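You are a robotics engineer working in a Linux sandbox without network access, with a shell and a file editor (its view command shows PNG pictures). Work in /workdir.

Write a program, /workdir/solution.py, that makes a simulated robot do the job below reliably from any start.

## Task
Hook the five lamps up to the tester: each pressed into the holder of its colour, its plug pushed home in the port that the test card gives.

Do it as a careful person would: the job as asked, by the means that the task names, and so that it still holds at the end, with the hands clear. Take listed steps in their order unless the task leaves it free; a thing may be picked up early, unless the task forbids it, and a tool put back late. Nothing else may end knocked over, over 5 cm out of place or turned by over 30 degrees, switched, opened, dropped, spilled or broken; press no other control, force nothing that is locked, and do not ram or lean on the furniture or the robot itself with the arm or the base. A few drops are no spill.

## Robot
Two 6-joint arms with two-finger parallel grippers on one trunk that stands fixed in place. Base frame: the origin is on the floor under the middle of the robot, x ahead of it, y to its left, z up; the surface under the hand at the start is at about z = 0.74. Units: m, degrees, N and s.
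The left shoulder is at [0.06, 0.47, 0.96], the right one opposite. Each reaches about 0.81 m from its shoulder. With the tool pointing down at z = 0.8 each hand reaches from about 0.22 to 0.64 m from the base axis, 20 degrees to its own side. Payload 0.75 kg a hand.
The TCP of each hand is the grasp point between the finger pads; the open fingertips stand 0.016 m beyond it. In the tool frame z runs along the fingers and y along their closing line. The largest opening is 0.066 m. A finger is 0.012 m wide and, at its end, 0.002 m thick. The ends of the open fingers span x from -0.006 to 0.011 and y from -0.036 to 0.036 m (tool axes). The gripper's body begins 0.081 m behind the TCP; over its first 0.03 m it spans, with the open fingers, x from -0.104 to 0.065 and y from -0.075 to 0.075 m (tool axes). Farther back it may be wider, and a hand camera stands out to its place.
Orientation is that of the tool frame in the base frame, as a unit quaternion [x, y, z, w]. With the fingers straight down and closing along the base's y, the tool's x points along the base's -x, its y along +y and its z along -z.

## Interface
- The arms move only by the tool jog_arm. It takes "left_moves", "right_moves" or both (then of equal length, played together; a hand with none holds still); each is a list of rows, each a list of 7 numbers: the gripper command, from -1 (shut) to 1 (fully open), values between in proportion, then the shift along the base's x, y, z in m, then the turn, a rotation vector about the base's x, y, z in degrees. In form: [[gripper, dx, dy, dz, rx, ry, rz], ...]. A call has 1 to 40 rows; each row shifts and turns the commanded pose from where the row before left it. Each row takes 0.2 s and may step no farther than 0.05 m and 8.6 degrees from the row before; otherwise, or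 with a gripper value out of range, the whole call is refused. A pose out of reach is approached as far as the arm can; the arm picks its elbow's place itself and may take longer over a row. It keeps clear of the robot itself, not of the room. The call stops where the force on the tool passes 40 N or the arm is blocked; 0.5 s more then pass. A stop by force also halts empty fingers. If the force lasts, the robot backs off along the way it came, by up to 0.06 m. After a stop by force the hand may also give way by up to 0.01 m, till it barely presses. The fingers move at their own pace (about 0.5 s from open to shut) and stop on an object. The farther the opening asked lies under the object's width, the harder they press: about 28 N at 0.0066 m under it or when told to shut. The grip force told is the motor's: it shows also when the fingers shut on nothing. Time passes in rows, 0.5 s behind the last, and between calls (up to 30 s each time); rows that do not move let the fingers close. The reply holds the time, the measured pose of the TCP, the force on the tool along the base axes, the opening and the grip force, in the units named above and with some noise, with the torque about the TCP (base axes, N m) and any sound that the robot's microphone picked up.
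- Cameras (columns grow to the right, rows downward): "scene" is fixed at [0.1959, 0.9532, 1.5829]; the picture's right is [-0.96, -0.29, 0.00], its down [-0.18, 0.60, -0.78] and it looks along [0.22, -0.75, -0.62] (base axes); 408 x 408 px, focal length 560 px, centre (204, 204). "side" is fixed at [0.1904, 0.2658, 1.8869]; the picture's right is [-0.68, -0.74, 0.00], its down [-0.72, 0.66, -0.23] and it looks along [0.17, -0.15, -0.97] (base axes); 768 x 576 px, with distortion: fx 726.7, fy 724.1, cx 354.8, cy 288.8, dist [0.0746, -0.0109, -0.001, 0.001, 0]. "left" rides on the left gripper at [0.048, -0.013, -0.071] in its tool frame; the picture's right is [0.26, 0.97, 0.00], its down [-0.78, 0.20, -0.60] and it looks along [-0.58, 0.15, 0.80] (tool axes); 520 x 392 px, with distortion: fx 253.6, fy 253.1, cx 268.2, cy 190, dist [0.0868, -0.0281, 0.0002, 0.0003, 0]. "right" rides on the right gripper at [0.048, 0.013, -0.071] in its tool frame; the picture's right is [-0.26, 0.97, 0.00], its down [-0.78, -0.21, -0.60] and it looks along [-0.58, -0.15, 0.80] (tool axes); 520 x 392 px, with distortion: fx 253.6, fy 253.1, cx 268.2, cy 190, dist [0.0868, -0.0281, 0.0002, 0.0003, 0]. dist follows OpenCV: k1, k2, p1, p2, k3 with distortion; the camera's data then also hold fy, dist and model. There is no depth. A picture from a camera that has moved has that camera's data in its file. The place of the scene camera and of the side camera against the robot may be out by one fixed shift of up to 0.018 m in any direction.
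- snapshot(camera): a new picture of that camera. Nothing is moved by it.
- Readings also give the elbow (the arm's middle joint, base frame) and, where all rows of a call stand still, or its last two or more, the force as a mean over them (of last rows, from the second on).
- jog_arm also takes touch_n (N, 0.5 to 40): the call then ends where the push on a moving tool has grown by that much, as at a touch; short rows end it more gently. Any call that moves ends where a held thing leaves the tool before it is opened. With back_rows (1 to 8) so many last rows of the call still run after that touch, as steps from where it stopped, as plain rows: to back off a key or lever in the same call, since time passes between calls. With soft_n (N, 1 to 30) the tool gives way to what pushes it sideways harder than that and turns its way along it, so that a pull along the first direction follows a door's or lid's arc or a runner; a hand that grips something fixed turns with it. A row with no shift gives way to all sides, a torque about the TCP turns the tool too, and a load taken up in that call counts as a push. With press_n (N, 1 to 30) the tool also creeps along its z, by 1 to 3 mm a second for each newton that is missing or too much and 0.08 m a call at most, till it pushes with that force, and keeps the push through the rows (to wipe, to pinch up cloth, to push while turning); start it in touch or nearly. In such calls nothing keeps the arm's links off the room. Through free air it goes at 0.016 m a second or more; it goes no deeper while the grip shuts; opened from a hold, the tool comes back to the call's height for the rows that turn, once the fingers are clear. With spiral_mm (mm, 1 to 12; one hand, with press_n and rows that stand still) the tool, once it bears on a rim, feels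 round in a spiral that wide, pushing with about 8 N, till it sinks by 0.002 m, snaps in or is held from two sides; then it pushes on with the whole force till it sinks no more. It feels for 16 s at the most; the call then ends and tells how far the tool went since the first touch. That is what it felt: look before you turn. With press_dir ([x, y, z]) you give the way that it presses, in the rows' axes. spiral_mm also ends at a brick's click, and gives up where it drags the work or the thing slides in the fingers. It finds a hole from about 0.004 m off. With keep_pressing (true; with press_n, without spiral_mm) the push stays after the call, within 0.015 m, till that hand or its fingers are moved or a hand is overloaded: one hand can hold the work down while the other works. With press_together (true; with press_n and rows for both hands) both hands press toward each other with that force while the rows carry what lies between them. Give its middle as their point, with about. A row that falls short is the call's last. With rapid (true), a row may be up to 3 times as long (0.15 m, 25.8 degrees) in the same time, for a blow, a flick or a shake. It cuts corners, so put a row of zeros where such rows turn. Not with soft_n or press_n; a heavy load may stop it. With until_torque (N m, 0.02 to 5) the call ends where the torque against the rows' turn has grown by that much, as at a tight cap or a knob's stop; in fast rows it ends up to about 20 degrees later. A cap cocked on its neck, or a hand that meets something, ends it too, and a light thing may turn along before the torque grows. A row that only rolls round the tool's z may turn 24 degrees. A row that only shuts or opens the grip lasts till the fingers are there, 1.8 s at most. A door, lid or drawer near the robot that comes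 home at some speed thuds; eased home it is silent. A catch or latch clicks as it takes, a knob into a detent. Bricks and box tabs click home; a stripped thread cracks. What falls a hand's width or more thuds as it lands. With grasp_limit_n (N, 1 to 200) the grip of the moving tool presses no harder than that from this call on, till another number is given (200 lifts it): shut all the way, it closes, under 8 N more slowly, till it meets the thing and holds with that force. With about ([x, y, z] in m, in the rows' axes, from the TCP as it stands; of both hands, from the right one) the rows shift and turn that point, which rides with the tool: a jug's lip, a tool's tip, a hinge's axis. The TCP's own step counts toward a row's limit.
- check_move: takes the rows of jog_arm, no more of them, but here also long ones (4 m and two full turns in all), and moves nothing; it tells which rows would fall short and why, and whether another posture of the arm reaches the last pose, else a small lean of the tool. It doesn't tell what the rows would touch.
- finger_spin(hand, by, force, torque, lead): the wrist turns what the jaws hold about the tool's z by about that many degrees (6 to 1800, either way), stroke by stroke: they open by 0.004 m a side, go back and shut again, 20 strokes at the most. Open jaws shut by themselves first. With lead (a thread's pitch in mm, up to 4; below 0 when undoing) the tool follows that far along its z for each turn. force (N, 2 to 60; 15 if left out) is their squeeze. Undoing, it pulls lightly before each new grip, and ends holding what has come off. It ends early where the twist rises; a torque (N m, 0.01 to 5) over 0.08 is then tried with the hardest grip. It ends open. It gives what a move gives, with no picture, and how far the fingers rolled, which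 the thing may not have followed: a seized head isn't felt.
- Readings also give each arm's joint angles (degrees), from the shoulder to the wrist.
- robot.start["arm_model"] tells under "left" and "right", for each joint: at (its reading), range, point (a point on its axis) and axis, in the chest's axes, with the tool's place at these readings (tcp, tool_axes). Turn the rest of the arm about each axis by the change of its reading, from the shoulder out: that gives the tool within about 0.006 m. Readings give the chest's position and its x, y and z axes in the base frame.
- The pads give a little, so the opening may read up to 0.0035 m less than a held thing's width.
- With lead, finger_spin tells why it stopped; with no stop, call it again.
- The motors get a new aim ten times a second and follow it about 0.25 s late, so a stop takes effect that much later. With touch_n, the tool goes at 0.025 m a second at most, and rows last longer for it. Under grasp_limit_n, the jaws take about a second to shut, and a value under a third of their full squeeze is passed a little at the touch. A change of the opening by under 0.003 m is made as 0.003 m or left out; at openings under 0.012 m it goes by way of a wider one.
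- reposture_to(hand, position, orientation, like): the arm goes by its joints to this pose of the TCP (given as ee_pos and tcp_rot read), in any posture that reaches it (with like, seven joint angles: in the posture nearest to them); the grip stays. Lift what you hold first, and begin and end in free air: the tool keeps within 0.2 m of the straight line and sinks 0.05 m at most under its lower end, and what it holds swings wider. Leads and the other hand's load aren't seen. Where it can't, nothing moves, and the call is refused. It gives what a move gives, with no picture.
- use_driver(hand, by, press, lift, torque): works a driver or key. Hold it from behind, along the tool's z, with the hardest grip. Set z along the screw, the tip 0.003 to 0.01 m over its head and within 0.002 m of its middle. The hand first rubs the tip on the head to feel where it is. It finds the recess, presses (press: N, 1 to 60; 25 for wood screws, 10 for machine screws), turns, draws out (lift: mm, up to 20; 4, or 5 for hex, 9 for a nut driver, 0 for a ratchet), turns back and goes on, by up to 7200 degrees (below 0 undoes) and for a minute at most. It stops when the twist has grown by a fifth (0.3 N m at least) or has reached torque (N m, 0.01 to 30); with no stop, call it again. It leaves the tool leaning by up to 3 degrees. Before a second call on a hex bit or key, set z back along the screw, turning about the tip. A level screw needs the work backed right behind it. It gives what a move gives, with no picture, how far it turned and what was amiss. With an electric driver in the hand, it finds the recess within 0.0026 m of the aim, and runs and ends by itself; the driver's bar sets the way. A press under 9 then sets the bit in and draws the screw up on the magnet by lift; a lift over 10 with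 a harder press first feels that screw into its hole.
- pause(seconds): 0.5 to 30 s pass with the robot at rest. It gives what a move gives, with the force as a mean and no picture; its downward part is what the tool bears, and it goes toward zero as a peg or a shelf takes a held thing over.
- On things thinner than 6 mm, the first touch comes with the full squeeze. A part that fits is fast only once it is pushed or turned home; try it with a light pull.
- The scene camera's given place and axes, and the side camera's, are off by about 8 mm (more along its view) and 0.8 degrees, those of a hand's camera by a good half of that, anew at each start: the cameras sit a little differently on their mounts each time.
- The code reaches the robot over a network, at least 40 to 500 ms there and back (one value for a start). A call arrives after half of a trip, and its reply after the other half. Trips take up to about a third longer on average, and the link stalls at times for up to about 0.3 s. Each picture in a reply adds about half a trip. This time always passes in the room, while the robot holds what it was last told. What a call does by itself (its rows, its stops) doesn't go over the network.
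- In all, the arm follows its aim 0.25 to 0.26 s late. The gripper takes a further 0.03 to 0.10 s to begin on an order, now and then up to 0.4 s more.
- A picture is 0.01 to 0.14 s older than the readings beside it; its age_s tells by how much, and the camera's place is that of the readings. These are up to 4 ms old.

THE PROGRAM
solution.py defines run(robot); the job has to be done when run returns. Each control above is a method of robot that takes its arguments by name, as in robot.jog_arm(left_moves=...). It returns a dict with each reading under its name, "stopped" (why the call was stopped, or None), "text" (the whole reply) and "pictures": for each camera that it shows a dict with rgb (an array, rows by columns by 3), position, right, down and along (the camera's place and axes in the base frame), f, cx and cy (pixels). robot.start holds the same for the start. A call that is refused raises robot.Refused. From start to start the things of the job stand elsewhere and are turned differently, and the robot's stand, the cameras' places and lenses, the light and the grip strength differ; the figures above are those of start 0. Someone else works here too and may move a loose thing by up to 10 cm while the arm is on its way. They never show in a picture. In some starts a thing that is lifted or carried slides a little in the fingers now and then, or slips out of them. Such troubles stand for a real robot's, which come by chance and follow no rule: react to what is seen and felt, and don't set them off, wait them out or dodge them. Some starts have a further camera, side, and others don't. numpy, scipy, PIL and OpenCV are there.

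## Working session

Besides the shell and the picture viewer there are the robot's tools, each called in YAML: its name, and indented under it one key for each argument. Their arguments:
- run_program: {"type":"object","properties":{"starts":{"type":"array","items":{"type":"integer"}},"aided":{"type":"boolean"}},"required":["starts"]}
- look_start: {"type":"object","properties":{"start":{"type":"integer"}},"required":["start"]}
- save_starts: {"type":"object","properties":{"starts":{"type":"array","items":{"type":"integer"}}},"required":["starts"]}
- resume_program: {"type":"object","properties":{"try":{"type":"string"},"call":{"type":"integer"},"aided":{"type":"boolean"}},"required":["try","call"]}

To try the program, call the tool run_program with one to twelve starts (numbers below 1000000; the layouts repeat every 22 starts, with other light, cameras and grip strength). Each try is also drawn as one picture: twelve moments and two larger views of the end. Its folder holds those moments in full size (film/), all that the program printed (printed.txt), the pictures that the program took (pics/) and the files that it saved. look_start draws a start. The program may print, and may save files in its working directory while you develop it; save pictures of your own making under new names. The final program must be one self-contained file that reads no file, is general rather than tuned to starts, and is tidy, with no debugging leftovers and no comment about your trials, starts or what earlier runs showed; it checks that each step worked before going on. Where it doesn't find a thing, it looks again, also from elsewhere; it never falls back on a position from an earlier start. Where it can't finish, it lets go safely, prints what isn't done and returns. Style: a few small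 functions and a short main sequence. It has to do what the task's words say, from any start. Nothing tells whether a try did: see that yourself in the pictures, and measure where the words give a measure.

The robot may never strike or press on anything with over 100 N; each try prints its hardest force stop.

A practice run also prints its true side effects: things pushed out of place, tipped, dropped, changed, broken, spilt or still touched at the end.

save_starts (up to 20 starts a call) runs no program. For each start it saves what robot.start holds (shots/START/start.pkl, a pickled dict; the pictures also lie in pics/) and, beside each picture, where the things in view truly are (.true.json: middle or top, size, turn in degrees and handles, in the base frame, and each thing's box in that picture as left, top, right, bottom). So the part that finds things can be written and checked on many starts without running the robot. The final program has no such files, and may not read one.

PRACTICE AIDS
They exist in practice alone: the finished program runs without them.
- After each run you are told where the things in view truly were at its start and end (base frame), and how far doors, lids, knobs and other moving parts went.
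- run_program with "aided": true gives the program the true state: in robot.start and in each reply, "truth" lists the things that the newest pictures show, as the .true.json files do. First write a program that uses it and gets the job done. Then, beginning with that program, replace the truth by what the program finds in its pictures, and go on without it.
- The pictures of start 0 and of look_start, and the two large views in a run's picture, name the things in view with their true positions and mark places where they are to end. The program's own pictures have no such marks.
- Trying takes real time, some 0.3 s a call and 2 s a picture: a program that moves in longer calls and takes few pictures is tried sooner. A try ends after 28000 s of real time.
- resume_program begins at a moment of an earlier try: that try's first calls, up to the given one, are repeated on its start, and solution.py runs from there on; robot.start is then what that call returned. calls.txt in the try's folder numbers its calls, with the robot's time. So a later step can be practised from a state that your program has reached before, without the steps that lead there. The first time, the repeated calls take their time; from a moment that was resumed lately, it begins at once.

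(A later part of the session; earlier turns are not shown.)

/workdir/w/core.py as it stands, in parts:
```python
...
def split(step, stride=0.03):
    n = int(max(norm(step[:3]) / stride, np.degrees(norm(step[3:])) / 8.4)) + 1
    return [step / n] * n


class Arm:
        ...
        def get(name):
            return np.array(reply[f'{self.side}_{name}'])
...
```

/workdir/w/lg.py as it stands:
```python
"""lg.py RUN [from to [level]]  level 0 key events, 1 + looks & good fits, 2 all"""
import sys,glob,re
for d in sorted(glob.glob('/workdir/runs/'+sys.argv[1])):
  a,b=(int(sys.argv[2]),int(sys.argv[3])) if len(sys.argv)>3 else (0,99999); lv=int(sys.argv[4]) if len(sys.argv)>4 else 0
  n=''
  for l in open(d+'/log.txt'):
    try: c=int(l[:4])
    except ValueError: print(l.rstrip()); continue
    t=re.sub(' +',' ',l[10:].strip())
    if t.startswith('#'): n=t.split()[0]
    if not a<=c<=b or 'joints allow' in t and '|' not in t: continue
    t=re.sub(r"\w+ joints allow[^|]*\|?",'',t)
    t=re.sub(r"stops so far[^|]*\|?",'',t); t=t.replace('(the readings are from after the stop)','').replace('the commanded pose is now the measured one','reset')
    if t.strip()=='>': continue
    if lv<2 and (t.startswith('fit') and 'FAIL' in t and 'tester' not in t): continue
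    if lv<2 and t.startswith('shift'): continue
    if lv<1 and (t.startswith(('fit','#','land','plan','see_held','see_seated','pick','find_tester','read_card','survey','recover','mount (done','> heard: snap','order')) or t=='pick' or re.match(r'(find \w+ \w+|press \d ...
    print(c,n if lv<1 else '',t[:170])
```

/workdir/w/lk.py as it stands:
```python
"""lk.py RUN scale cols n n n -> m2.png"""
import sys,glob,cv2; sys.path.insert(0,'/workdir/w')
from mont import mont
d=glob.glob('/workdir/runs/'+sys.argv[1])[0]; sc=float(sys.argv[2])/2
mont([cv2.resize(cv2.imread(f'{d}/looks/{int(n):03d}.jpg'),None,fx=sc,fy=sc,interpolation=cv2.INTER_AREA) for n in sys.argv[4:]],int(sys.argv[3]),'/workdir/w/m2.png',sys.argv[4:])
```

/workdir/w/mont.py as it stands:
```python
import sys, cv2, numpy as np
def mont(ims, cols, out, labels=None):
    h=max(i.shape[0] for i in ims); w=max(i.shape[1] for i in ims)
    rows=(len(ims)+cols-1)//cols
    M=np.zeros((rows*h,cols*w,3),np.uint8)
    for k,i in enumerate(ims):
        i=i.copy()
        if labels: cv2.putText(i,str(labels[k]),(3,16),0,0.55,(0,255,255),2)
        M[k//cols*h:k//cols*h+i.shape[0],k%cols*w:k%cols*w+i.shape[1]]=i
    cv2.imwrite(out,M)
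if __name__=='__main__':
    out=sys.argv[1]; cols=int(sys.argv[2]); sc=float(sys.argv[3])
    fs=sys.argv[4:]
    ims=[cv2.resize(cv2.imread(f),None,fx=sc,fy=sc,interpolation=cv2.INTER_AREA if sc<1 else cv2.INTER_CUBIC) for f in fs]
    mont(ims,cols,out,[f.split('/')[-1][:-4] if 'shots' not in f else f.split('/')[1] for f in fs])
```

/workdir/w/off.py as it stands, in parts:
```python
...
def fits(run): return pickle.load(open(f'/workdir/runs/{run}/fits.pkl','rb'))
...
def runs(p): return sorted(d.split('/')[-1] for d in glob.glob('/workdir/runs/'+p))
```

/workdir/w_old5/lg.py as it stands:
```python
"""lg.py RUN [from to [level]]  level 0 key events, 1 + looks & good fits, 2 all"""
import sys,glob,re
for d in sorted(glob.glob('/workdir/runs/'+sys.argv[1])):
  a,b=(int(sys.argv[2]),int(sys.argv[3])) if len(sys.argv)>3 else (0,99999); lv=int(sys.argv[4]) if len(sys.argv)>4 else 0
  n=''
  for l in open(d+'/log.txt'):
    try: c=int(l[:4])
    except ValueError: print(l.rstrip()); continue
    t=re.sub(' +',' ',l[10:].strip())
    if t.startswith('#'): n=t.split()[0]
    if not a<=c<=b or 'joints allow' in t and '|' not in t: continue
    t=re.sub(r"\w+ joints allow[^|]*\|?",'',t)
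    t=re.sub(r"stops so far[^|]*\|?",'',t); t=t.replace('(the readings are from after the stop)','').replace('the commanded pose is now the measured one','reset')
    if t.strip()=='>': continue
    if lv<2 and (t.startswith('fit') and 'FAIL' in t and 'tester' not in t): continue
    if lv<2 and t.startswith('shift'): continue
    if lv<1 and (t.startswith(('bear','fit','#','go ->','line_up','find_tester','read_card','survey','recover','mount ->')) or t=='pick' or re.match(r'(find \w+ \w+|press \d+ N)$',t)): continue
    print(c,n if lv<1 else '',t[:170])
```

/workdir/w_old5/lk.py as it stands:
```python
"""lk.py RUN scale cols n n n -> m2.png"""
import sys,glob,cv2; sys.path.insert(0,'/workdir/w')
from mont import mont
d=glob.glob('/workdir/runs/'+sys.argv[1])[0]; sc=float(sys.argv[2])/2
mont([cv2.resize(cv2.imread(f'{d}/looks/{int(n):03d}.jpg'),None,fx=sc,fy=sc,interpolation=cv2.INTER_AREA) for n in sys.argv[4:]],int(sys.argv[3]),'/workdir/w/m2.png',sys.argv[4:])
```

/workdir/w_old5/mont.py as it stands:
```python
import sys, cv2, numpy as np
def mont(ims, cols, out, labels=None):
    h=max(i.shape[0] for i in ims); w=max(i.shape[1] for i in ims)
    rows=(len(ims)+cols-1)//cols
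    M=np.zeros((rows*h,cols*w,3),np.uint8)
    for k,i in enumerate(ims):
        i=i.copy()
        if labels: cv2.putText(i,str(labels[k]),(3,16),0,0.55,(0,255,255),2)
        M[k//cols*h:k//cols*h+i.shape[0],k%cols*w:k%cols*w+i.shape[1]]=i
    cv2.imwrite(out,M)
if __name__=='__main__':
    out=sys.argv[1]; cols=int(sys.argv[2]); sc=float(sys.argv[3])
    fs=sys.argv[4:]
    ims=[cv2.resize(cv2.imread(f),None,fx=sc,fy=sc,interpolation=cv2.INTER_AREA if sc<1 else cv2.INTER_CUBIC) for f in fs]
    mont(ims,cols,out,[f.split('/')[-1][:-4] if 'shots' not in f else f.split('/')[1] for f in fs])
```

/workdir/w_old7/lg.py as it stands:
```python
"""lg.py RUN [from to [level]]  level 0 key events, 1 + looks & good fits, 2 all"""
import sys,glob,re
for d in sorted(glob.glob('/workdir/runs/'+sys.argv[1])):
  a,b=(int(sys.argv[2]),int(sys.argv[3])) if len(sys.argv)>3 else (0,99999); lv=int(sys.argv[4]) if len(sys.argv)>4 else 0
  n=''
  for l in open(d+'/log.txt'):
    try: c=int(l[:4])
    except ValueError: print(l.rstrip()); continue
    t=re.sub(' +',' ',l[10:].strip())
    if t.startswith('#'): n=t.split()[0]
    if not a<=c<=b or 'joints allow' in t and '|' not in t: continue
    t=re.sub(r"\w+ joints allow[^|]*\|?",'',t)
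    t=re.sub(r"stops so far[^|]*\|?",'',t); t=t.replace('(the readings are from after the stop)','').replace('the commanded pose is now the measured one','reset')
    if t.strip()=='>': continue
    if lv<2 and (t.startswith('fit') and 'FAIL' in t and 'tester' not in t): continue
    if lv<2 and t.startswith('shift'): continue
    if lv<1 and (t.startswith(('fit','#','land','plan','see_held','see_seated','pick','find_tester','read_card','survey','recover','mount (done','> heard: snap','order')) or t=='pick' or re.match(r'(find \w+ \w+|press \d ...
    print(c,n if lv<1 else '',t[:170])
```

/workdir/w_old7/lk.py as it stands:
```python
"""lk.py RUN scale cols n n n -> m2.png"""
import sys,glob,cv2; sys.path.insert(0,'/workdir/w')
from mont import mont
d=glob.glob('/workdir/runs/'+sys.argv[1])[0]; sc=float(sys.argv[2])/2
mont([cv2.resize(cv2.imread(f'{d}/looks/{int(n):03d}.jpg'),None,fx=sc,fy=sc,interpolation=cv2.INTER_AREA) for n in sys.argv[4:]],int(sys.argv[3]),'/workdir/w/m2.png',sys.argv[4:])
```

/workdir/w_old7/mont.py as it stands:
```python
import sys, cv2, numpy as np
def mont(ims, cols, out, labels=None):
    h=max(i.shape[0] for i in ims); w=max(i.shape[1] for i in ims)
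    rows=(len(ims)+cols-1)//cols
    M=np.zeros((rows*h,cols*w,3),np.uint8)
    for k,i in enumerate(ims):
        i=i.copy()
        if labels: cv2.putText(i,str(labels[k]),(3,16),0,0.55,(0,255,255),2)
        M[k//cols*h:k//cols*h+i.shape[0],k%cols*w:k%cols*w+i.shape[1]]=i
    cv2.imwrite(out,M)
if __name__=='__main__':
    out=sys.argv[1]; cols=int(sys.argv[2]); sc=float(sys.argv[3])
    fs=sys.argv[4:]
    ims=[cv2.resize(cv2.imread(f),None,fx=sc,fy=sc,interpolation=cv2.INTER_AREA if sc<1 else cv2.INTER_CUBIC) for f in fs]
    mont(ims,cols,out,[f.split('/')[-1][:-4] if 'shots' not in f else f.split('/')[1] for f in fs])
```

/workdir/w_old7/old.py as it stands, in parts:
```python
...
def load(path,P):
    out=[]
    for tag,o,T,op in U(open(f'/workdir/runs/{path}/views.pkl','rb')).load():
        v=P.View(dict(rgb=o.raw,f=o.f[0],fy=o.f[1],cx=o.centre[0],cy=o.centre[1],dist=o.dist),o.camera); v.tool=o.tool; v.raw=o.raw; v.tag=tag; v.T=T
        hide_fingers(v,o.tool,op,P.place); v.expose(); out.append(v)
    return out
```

```bash
cd /workdir/w; cat > t64.py <<'E'
from off import *
out=[]
for run in runs('034*'):
    F=fits(run); log=open(f'/workdir/runs/{run}/log.txt').read().split('\n'); nm=''; n=0
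    for l in log:
        t=l[10:].strip()
        if t.startswith('mount ='): nm=' '.join(t.split()[2:4])
        if t.startswith('#'): n=int(t.split()[0][1:])
        if t.startswith('pick ->') and 'plug' in nm:
            M=[f[4] for f in F if f[0]==n][-1]; d=pickle.load(open(f'/workdir/runs/{run}/looks/{n:03d}.pkl','rb')); T=d['truth'].get(nm.split()[0]+' lamp plug')
            if T and T['centre'][2]<.76: out.append((float(t.split()[3])*1000,np.degrees(np.arctan2(M[2,1],M[2,2])),run[9:]+':'+str(n)))
print(' '.join(f'{o:.1f}/{r:.0f}' + (f'({w})' if o>11.6 else '') for o,r,w in sorted(out)))
for run,ns in (('034_start0',(37,40,43,46)),('034_start7',(66,69,72))):
  for n in ns: print(run,n,pickle.load(open(f'/workdir/runs/{run}/looks/{n+1:03d}.pkl','rb'))['truth'].get(('red' if run[-1]=='0' else 'blue')+' lamp plug'))
E
python3 t64.py | cut -c1-900; python3 lg.py '034_start7' 318 336 1 | cut -c1-200
```

```text
10.7/-1 10.8/-9 10.8/-7 10.8/-6 10.8/-4 10.8/-3 10.8/-3 10.9/-7 10.9/-7 10.9/-6 10.9/-6 10.9/-5 10.9/-5 10.9/-4 10.9/-4 10.9/-4 10.9/-4 10.9/-4 10.9/-2 10.9/-2 10.9/-2 10.9/-2 10.9/-2 10.9/-1 10.9/-0 10.9/2 10.9/4 10.9/5 10.9/5 10.9/5 10.9/5 10.9/6 10.9/7 10.9/7 10.9/17 11.0/-3 11.0/5 11.0/5 11.0/7 11.0/8 11.0/12 11.1/-9 11.1/-6 11.1/-5 11.1/-4 11.1/-4 11.1/-1 11.1/-1 11.1/2 11.1/4 11.2/-8 11.2/4
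034_start0 37 {'name': 'red lamp plug', 'centre': [0.396, 0.205, 0.749], 'size': [0.012, 0.012, 0.046], 'yaw': 106.0, 'tilt': 89, 'foot_top_z': [0.74, 0.758]}
034_start0 40 {'name': 'red lamp plug', 'centre': [0.396, 0.205, 0.749], 'size': [0.012, 0.012, 0.046], 'yaw': 106.0, 'tilt': 89, 'foot_top_z': [0.74, 0.758]}
034_start0 43 {'name': 'red lamp plug', 'centre': [0.396, 0.205, 0.749], 'size': [0.012, 0.012, 0.046], 'yaw': 106.0, 'tilt': 89, 'foot_top_z': [0.74, 0.758]}
034_start0 46 {'name': 'red lamp plug', 'centre': [0.396, 0.205, 0.749], 'size': [0.012, 0.012, 0.046], 'yaw': 106.0, 'tilt': 89, 'foot_top_z': [0.74, 0.758]}
034_start7 66 {'name': 'blue lamp plug', 'centre': [0.345, -0.063, 0.756], 'size': [0.012, 0.012, 0.046], 'yaw': 71.0, 'tilt': 65, 'foot_top_z': [0.74, 0.773]}
034_start7 69 {'name': 'blue lamp plug', 'centre': [0.345, -0.062, 0.755], 'size': [0.012, 0.012, 0.046], 'yaw': 72.0, 'tilt': 63, 'foot_top_z': [0.738, 0.773]}
034_start7 72 {'name': 'blue lamp plug', 'centre': [0.345, -0.063, 0.755], 'size': [0.012, 0.012, 0.046], 'yaw': 68.0, 'tilt': 64, 'foot_top_z': [0.738, 0.772]}
318  land -> off [-0.2 -0.2 0.6 0.6 -0.7 -0.1]
319  #63 look right [353. -48. 788.] [ 66. 41. 88. -41. 49. 75.]
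319  fit blue plug 0.68 (362,-57,746 h-162 e4) d[-4.6 2.0 0.7 0.2 -3.1 3.7]
320  land -> off [1.6 0.0 -0.8 -0.4 0.2 0.5]
321  pick -> opening 0.011 off [0.0 -0.0 -0.6 -0.0 0.0 0.0]
322  set_down
323  > stopped in row 7 (right hand): the force on the tool passed its limit at 40 N ; reset
323  !! SETBACK the right arm was stopped
323  PRINT the right arm was stopped; trying again
323  recover
324  set_down
325  > stopped in row 7 (right hand): the force on the tool passed its limit at 40 N ; reset
325  !! SETBACK the right arm was stopped
327  find blue plug
329  #64 look right [283. -71. 940.] [ 65. 19. 88. -10. 69. 68.]
329  fit tester 0.95 (493,16,787 h-6 e-3) d[-17.5 3.0 -2.0 -0.4 1.4 -5.7]
329  fit blue plug 0.92 (325,-78,749 h-160 e-8) d[-0.5 -3.0 2.8 -11.3 8.1 -3.0]
329  fit blue plug 0.48 (455,-46,801 h-172 e7) d[-3.3 0.1 -0.3 -1.8 -7.3 -3.7]
329  find -> (325,-78,749 h-160 e-8) true [0.344, -0.064, 0.756] tilt 65
329  plan -> right cost 3.22 angle 170 rolls -180,-180 goal (-140,-80,-49 h0 e0)
331  #65 look right [351. -87. 864.] [48. 29. 88. 14. 60. 20.]
331  fit tester 0.93 (499,22,792 h-6 e-3) d[5.0 6.9 5.4 0.1 -0.0 0.0]
331  fit blue plug 0.90 (330,-73,756 h-154 e-2) d[1.5 3.0 9.8 9.1 2.1 1.7]
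331  approach -> right cost 1.25 angle 180 rolls -180,-180 goal (-140,-80,-49 h0 e0)
332  land -> off [0.6 -0.2 -1.0 -0.2 -0.0 -0.8]
333  #66 look right [342. -58. 804.] [59. 42. 76. -9. 65. 37.]
333  fit blue plug 0.69 (326,-73,767 h-163 e-2) d[3.2 0.4 11.3 -7.5 -0.9 -8.8]
334  land -> off [-0.6 -0.5 0.6 0.5 0.2 -0.0]
335  !! SETBACK the blue plug was not gripped
335  PRINT the blue plug was not gripped; trying again
335  recover
```

```bash
cd /workdir/w; sed -n 319,328p ../runs/034_start7/calls.txt; ls ../runs/034_start7/film; grep -n "^ 32[2-7]" ../runs/034_start7/log.txt | cut -c1-300; python3 lk.py 034_start7 1.1 3 59 60 61 62 63 64
```

```text
319 758.9 s snapshot
320 761.6 s jog_arm
321 762.8 s jog_arm
322 764.8 s jog_arm
323 767.0 s jog_arm
324 768.9 s jog_arm
325 771.1 s jog_arm
326 772.4 s jog_arm
327 774.2 s jog_arm
328 775.8 s jog_arm
00_0s.png
01_48s.png
02_83s.png
03_119s.png
04_154s.png
05_217s.png
06_273s.png
07_376s.png
08_463s.png
09_642s.png
10_756s.png
11_856s.png
413: 322   765  set_down 
414: 323   767      > stopped in row 7 (right hand): the force on the tool passed its limit at 40 N (the readings are from after the stop); the commanded pose is now the measured one
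415: 323   767   !! SETBACK the right arm was stopped
416: 323   767  PRINT the right arm was stopped; trying again
417: 323   767  recover 
418: 324   769   set_down 
419: 325   771       > stopped in row 7 (right hand): the force on the tool passed its limit at 40 N (the readings are from after the stop); the commanded pose is now the measured one
420: 325   771    !! SETBACK the right arm was stopped
421: 327   774  find blue plug
```

View /workdir/w/m2.png

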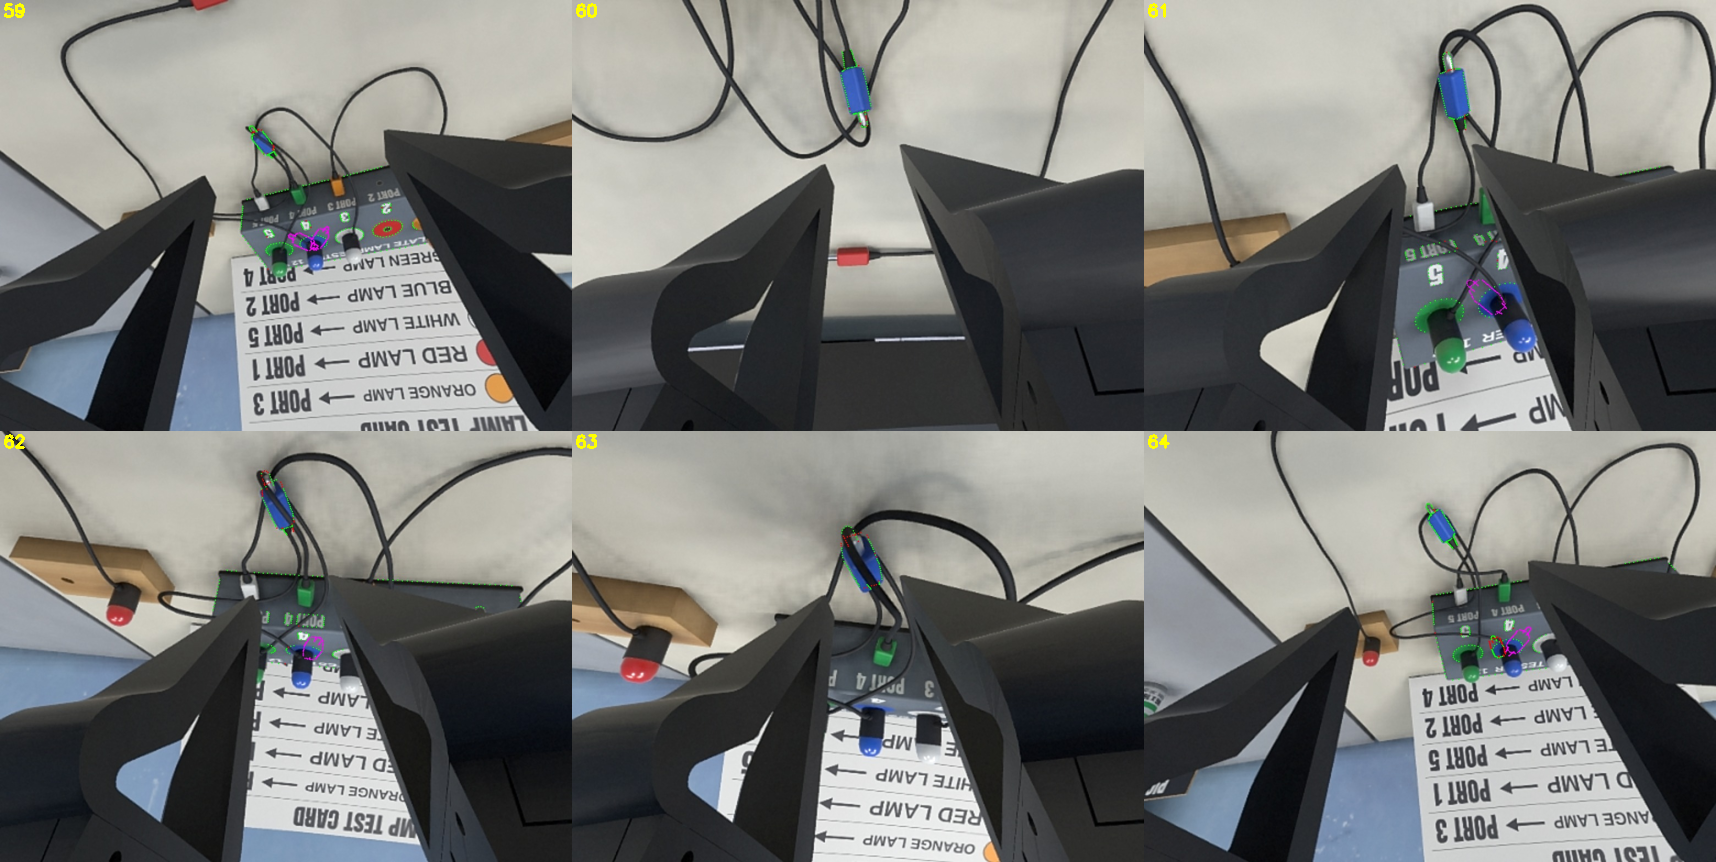

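```bash
cd /workdir/runs; for d in 034_start*; do awk -v d=${d#034_start} '/mount =/{nm=substr($5,1,3) substr($6,1,1)} /approach ->/{h=substr($5,1,1)} /hold_down/{b="hd"} /brace/{gsub(/[\[\]]/," "); gsub(/ +/," "); b=b" B" $4 "F" $6 "," $7 "," $8 " @" $10 $11 $12 " q" $14 $15} /stopped in/{b=b" STOP"} /SETBACK/{b=b" !" $(NF-1) $NF} /mount =/{b=""} / push /{ if(nm ~ /p$/ && ($4=="FAIL" || b ~ /STOP|!/ || b !~ /B/)){gsub(/ +/," "); c=$1; $1=$2=$3=""; print d,c,nm,h,b,"|",$0}; b=""}' $d/log.txt; done | sed 's/\.0//g; s/  */ /g' | cut -c1-260
```

```text
11 110 grep r hd B-7F-2.1,5.7,18.8 @33.73.17. q51.76. B-12F-0.8,0.5,24. @33.73.17. q51.76. B0F10.3,-7.8,-7. @26.70.13. q50.76. | FAIL 19.5N 4.9 6 6.7 8 9.3 9.9 10.9 14.2 22.2 (22.2 3.1 4.2) F [18 22 23 26 31 32 29 27]
11 423 whip r hd B-7F-7.3,13.7,22.1 @40.72.21. q54.58. B0F7.4,-0.6,-4.9 @31.72.13. q53.58. | FAIL 17N 5.9 7.6 7.9 9.5 14 24.4 (24.4 -6.8 1.9) F [15 22 19 22 26]
16 200 grep r hd B-7F-4.4,4.7,14.1 @27.70.8. q38.86. B-12F-1.5,1.6,20.1 @27.70.8. q38.86. B0F0.7,0.6,-6.4 @35.55.31. q37.85. | FAIL 24.5N 8.7 8.9 9 9.1 9.1 9.1 10.5 18.9 30.9 (30.9 -2.2 3.1) F [12 15 17 15 18 22 23 21]
16 433 whip l hd B-7F-6.3,-5.8,14.3 @21.-122.5. q39.104. B-12F-3.8,-3.,17. @21.-122.5. q39.104. STOP B0F7.1,4.4,-7.9 @35.-105.20. q36.104. | SNAP 17N 4.2 5.2 5.6 5.6 6.8 9.6 (9.6 0.4 -0.5) F [15 30 20 15 23]
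4 250 whip r hd B-7F-7.4,9.2,16.9 @-34.62.16. q56.61. B-12F-6.4,7.9,23.7 @-34.61.16. q56.60. B0F2.7,-0.9,-6. @-29.69.8. q55.60. | FAIL 17N 5.1 6.3 6.8 9.3 15.3 24.5 (24.5 -2.8 2) F [19 21 20 19 20]
4 276 whip r hd B-7F-5.7,7.6,17.6 @-34.61.16. q56.60. B-12F0.3,0.2,26. @-34.60.16. q56.60. B0F7.5,-7.,-6.4 @-31.70.9. q55.60. | FAIL 17.5N 5.9 6.1 6.2 6.3 6.3 9.9 14.1 25.3 (25.3 -4.2 0.2) F [11 12 18 23 17 23 16]
4 301 whip r hd B-7F-6.,6.1,17.4 @-37.84.14. q53.61. B-12F-6.5,9.6,26.1 @-36.84.14. q53.61. B0F2.5,-4.4,-4.9 @-29.91.11. q53.60. | FAIL 17.5N 7.2 7.6 7.6 7.6 7.7 9.9 17.9 28.8 (28.8 -5.5 0.4) F [10 18 18 23 21 16 17]
4 326 whip r hd B-7F-6.3,9.2,21.2 @-35.87.14. q53.61. B-12F-11.6,15.9,26.3 @-35.87.14. q53.62. B0F2.1,-4.2,-6.7 @-27.94.7. q53.60. | FAIL 17.5N 6.6 6.9 7 7.1 7.1 8.8 14.5 23.6 (23.6 -5.4 -0.7) F [11 17 15 22 21 21 19]
4 354 whip r hd B-7F-2.9,5.6,14.8 @34.95.13. q56.54. B-12F1.2,1.,22.7 @34.95.13. q56.54. B0F-0.6,2.,-5.3 @40.96.15. q56.53. | FAIL 17.5N 6.7 7 7.1 7.1 7.2 8.7 11.9 18.7 (18.7 -7.4 -1.2) F [16 11 23 26 19 25 29]
4 384 whip r hd B-7F-0.8,2.8,17.4 @33.96.13. q55.56. B-12F-5.6,8.5,24.1 @33.96.13. q55.56. B0F0.5,1.8,-5.6 @40.100.11. q55.56. | FAIL 20N 7.6 8.1 8.1 8.2 8.3 9.3 12.9 18.3 23.7 (23.7 -9 -0.9) F [12 15 22 23 27 22 25 28]
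6 101 redp r hd STOP !wasstopped B0F-0.3,1.,-6.4 @44.93.97. q46.57. | FAIL 25N 5 5.5 5.6 5.6 5.7 7.9 9.3 9.3 9.3 9.3 9.3 9.6 (9.6 3.8 -9.7) F [ 3 15 19 15 14 14 14 15 14 14 13]
6 125 redp r hd !thetester B0F-12.6,13.8,-5.2 @-61.130.192. q37.49. | FAIL 17N 4.3 5.6 5.8 7.8 11 12.9 21.3 (21.3 3.4 1) F [ 8 12 18 31 12 19]
6 214 orap l hd B-7F-6.3,-3.7,13.4 @29.-77.5. q40.100. B-12F-3.5,-3.3,20. @29.-77.5. q40.100. STOP B0F6.,1.3,-6.9 @35.-64.31. q37.100. | SNAP 14.5N 5 5.8 6 8.9 (8.9 0.2 -0.1) F [17 24 21]
6 378 blup r hd B-7F-10.9,5.4,15.6 @20.116.7. q54.70. B-12F-5.1,3.1,18.9 @20.116.7. q54.70. STOP B0F8.2,-4.9,-7.6 @32.103.20. q52.70. | FAIL 19.5N 3.2 6 6.9 8.3 8.5 8.8 (8.8 1.1 -2.8) F [26 15 12 22 18]
6 403 blup l hd STOP !wasstopped B0F0.6,0.5,-5. @23.57.121. q46.53. | FAIL 17.5N 6.8 6.9 6.9 6.9 7 10 16.4 28.3 (28.3 13.4 -8.2) F [ 9 18 15 26 14 19 27]
6 427 blup l hd B-7F-6.2,-4.6,11.9 @31.-77.4. q41.99. B-12F-3.1,-2.4,17.8 @31.-77.4. q41.99. STOP B0F7.1,4.1,-7.4 @35.-66.34. q38.99. | FAIL 12.5N 4.8 4.6 4.7 4.7 4.8 (4.8 0.4 -0) F [19 23 17 21]
6 451 blup l hd STOP !wasstopped B0F-2.9,-2.3,-4.6 @19.57.115. q48.50. | FAIL 17.5N 5.4 2.7 2.9 2.9 3.1 5.4 9.8 16.6 (16.6 16.9 -17.6) F [ 1 3 22 18 11 18 22]
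6 494 blup l hd B-7F-5.4,-3.5,13.7 @33.-37.9. q45.76. B-12F-7.3,-5.1,21.3 @33.-37.9. q45.76. B0F2.7,2.2,-5.1 @34.-25.26. q44.75. | FAIL 9.5N 4.4 5.2 5.8 6.4 6.5 6.5 6.5 6.5 6.5 6.5 6.5 6.6 (6.6 1 -0.5) F [28 30 36 36 36 36 37 37 36 35 36]
6 592 whip l hd B-7F-5.3,-4.7,16.9 @30.-113.7. q36.109. B-12F-5.8,-2.3,20.2 @31.-113.7. q36.109. B0F1.1,-0.3,-6.4 @30.-105.24. q34.109. | FAIL 7N 4.4 4.9 4.9 4.9 4.9 4.9 4.9 4.9 4.9 4.9 4.9 4.9 (4.9 0.5 -0.5) F [36 35 36 35 36 36 35 35 36 36 35]
7 246 whip l hd B0F-2.9,-1.5,1. @35.33.180. q62.13. | FAIL 14.5N 6 7.5 7.9 11.9 19.7 (19.7 -1.8 -1) F [23 16 16 12]
9 223 orap l hd B-7F0.5,1.,16.7 @28.-93.13. q42.79. B-12F-1.9,0.,19.8 @28.-93.13. q42.79. B0F0.7,0.7,-5.5 @43.-69.15. q41.78. | FAIL 9.5N 4.9 5.7 6.7 6.7 6.7 6.7 6.8 7.9 8.7 8.7 8.7 8.7 (8.7 1.5 -0.5) F [29 34 34 34 34 33 31 36 35 36 36]
```

```bash
cd /workdir/w; cat > t65.py <<'E'
from off import *
import sys
for run in runs(sys.argv[1]):
    s=run[9:]+': '; b=''
    for l in open(f'/workdir/runs/{run}/log.txt'):
        t=re.sub(r'[\[\]]',' ',l[10:]).split()
        if not t: continue
        if t[0]=='mount' and t[1][0]=='=': nm=t[2][0]+t[3][0]; b=''
        if t[0]=='approach': h=t[2][0].upper()
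        if t[0]=='poke': q=[x for x in t if x[0]=='q'][0]
        if t[0]=='hold_down': y=int(t[-1])
        if t[0]=='brace' and float(t[1])<-1: b=f"d{abs(float(t[8])-y):.0f}"
        if t[0]=='push' and nm[1]=='p':
            i=[k for k,x in enumerate(t) if x[0]=='('][0] if '(' in l else 3
            s+=f"{nm[0]}{h}{q}{b} {t[1][0]}{t[2][:-3]} x{'/'.join(x.split('.')[0] for x in t[i-2:i])} F{t[-1]}; "; b=''
    print(s)
E
python3 t65.py '034*'; python3 -c "
import pickle; s=pickle.load(open('/workdir/shots/0/start.pkl','rb')); print(s['arm_model']['left']['range'], s['arm_model']['left']['at'], s['arm_model']['left']['point'])"; python3 lg.py 034_start6 76 104 1 | cut -c1-170
```

```text
0: oLq48,70d120 S9 x7/9 F19; 
11: gRq32,106d121 F19 x14/22 F27; gRq32,106d134 S15 x7/10 F25; oRq34,99d121 S14 x7/11 F21; rRq44,81d26 S14 x7/11 F20; wRq29,108d168 F17 x14/24 F26; wRq29,108d130 S10 x7/7 F20; bRq40,92d74 S12 x7/11 F21; 
13: oLq46,76d101 S12 x9/11 F23; gLq52,67d78 S14 x8/12 F21; 
16: rRq55,66d27 S12 x6/10 F20; gRq42,90d118 F24 x18/30 F21; gRq40,94d113 S12 x8/10 F20; oLq43,83d116 S12 x6/9 F14; bRq48,72d77 S14 x9/11 F17; wLq55,62d26 S17 x6/9 F23; 
17: oLq43,82d95 S12 x5/10 F15; rLq34,98d132 S12 x8/11 F19; wRq43,82d153 S9 x7/10 F20; bLq40,85d110 S14 x9/11 F24; gLq50,68d72 S14 x6/9 F19; 
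2: gRq33,102d146 S12 x7/10 F25; rRq40,90d14 S14 x8/12 F19; wRq30,111d204 S12 x10/14 F18; oRq36,99d122 S12 x6/10 F25; bRq40,90d75 S12 x8/12 F20; 
4: gRq29,110d134 S12 x7/11 F21; rRq38,96d25 S12 x7/11 F21; wRq25,119d157 F17 x15/24 F20; wRq25,119d156 F17 x14/25 F16; wRq25,119d180 F17 x17/28 F17; wRq25,119d183 F17 x14/23 F19; wRq25,119d191 F17 x11/18 F29; wRq25,119d192 F20 x18/23 F28; wRq25,119d194 S0 x0/7 FF; oRq33,101d85 S12 x7/10 F23; bRq33,101d48 S17 x10/11 F34; 
5: oLq48,73d103 S12 x9/12 F24; 
6: rRq57,57 F25 x9/9 F13; rRq61,46 F17 x12/21 F19; rLq61,46d148 S10 x8/10 F23; oLq51,69d77 S14 x6/8 F21; gRq45,76d121 S14 x9/12 F23; bRq50,68d68 F19 x8/8 F18; bLq50,68 F17 x16/28 F27; bLq50,68d125 F12 x4/4 F21; bLq50,68 F17 x9/16 F22; bLq49,74d85 F9 x6/6 F36; bLq49,74d86 S15 x10/12 F37; wLq60,52d17 F7 x4/4 F35; wRq60,52d143 S20 x9/17 F20; 
7: oLq46,74d118 S14 x8/11 F29; gRq45,79d101 S14 x8/10 F20; wLq57,55 F14 x11/19 F12; wRq57,55d143 S15 x11/16 F17; 
8: rRq44,80d26 S14 x8/12 F19; gRq31,107d112 S17 x10/12 F30; oRq36,97d124 S14 x9/11 F27; bRq43,84d76 S12 x8/11 F17; 
9: gRq45,80d112 S12 x6/10 F14; oLq54,61d93 F9 x8/8 F36; oLq54,61d94 S12 x8/10 F22; 
[[-175.0, 175.0], [-104.0, 70.0], [0.0, 0.0], [2.0, 178.0], [-175.0, 175.0], [-105.0, 126.0], [-175.0, 175.0]] [-54.97, 2.36, 0.0, 97.15, -0.13, 82.13, -54.83] [[0.06, 0.47, -0.0481], [0.06, 0.47, 0.0], [0.06, 0.47, 0.0], [0.1012, 0.5288, 0.2973], [0.2145, 0.6904, 0.2643], [0.2711, 0.7711, 0.2477], [0.2692, 0.7688, 0.143]]
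76  #21 look right [429. 47. 810.] [ 61. 52. 62. -31. 44. 93.]
76  fit red plug 0.82 (449,49,794 h-10 e1) d[-0.4 0.1 0.2 0.1 0.1 0.1]
76  see_held -> [0.4 0.1 0.9 0.5 -2.8 -0.1]
76  fit tester 0.84 (508,-49,803 h-10 e2) d[-3.2 4.6 0.9 -0.2 -0.5 0.1]
78  land -> off [0.1 0.3 0.6 -0.1 -0.6 -0.3]
79  #22 look right [434. 54. 785.] [ 61. 57. 58. -31. 43. 93.]
79  fit red plug 0.75 (455,57,769 h-9 e2) d[0.3 -0.0 -0.1 -0.1 -0.4 0.1]
79  see_held -> [0.7 0.1 0.8 0.4 -3.1 -0.0]
79  fit tester 0.82 (508,-49,803 h-10 e2) d[-0.3 0.1 -0.2 0.1 0.2 -0.2]
82  poke in (-1.1 -0.4 0.1) (5.0 -0.1 -0.2) q57,57 slip 1,-3
82  hold_down left y 96
84  #23 look left [472. 150. 949.] [ 34. 23. 82. 10. 58. -29.]
84  fit tester 0.86 (504,-57,793 h-15 e1) d[-3.1 -8.1 -10.4 2.4 1.0 -4.7]
86  > stopped in row 2 (left hand): the force on the tool passed its limit at 40 N  (hand on the other arm); reset
86  !! SETBACK the left arm was stopped
93  > right hand out of reach, approached as far as the arm can: row 2 (row 2: the arm would meet the other arm; short by 0.006 m and 0.0 degrees)
94  > right hand out of reach, approached as far as the arm can: row 1 (row 1: the arm would meet the other arm; short by 0.005 m and 0.0 degrees)
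95  > right hand out of reach, approached as far as the arm can: row 1 (row 1: the arm would meet the other arm; short by 0.005 m and 0.0 degrees)
96  > right hand out of reach, approached as far as the arm can: row 1 (row 1: the arm would meet the other arm; short by 0.005 m and 0.0 degrees)
99  brace 0.0 F [-0.3 1. -6.4] at [44. 93. 97.] [ 44. 46. 57. -18. 43. -8.]
101  push FAIL 25.0N 5.0 5.5 5.6 5.6 5.7 7.9 9.3 9.3 9.3 9.3 9.3 9.6 (9.6 3.8 -9.7) F [ 3 15 19 15 14 14 14 15 14 14 13]
102  #24 look right [425. 70. 772.] [ 61. 59. 54. -26. 42. 90.]
102  fit red plug 0.64 (444,74,755 h-10 e1) d[-0.3 -0.3 -0.9 -0.2 -2.9 -0.9]
102  fit red plug 0.77 (442,71,762 h-15 e16) d[-0.0 -0.0 3.0 -0.1 -5.2 -0.1]
102  see_held -> [-0.9 0.0 7.7 0.3 -22.3 -0.2]
102  fit tester 0.83 (510,-48,804 h-11 e2) d[2.0 1.0 0.6 0.1 -0.3 -1.4]
```

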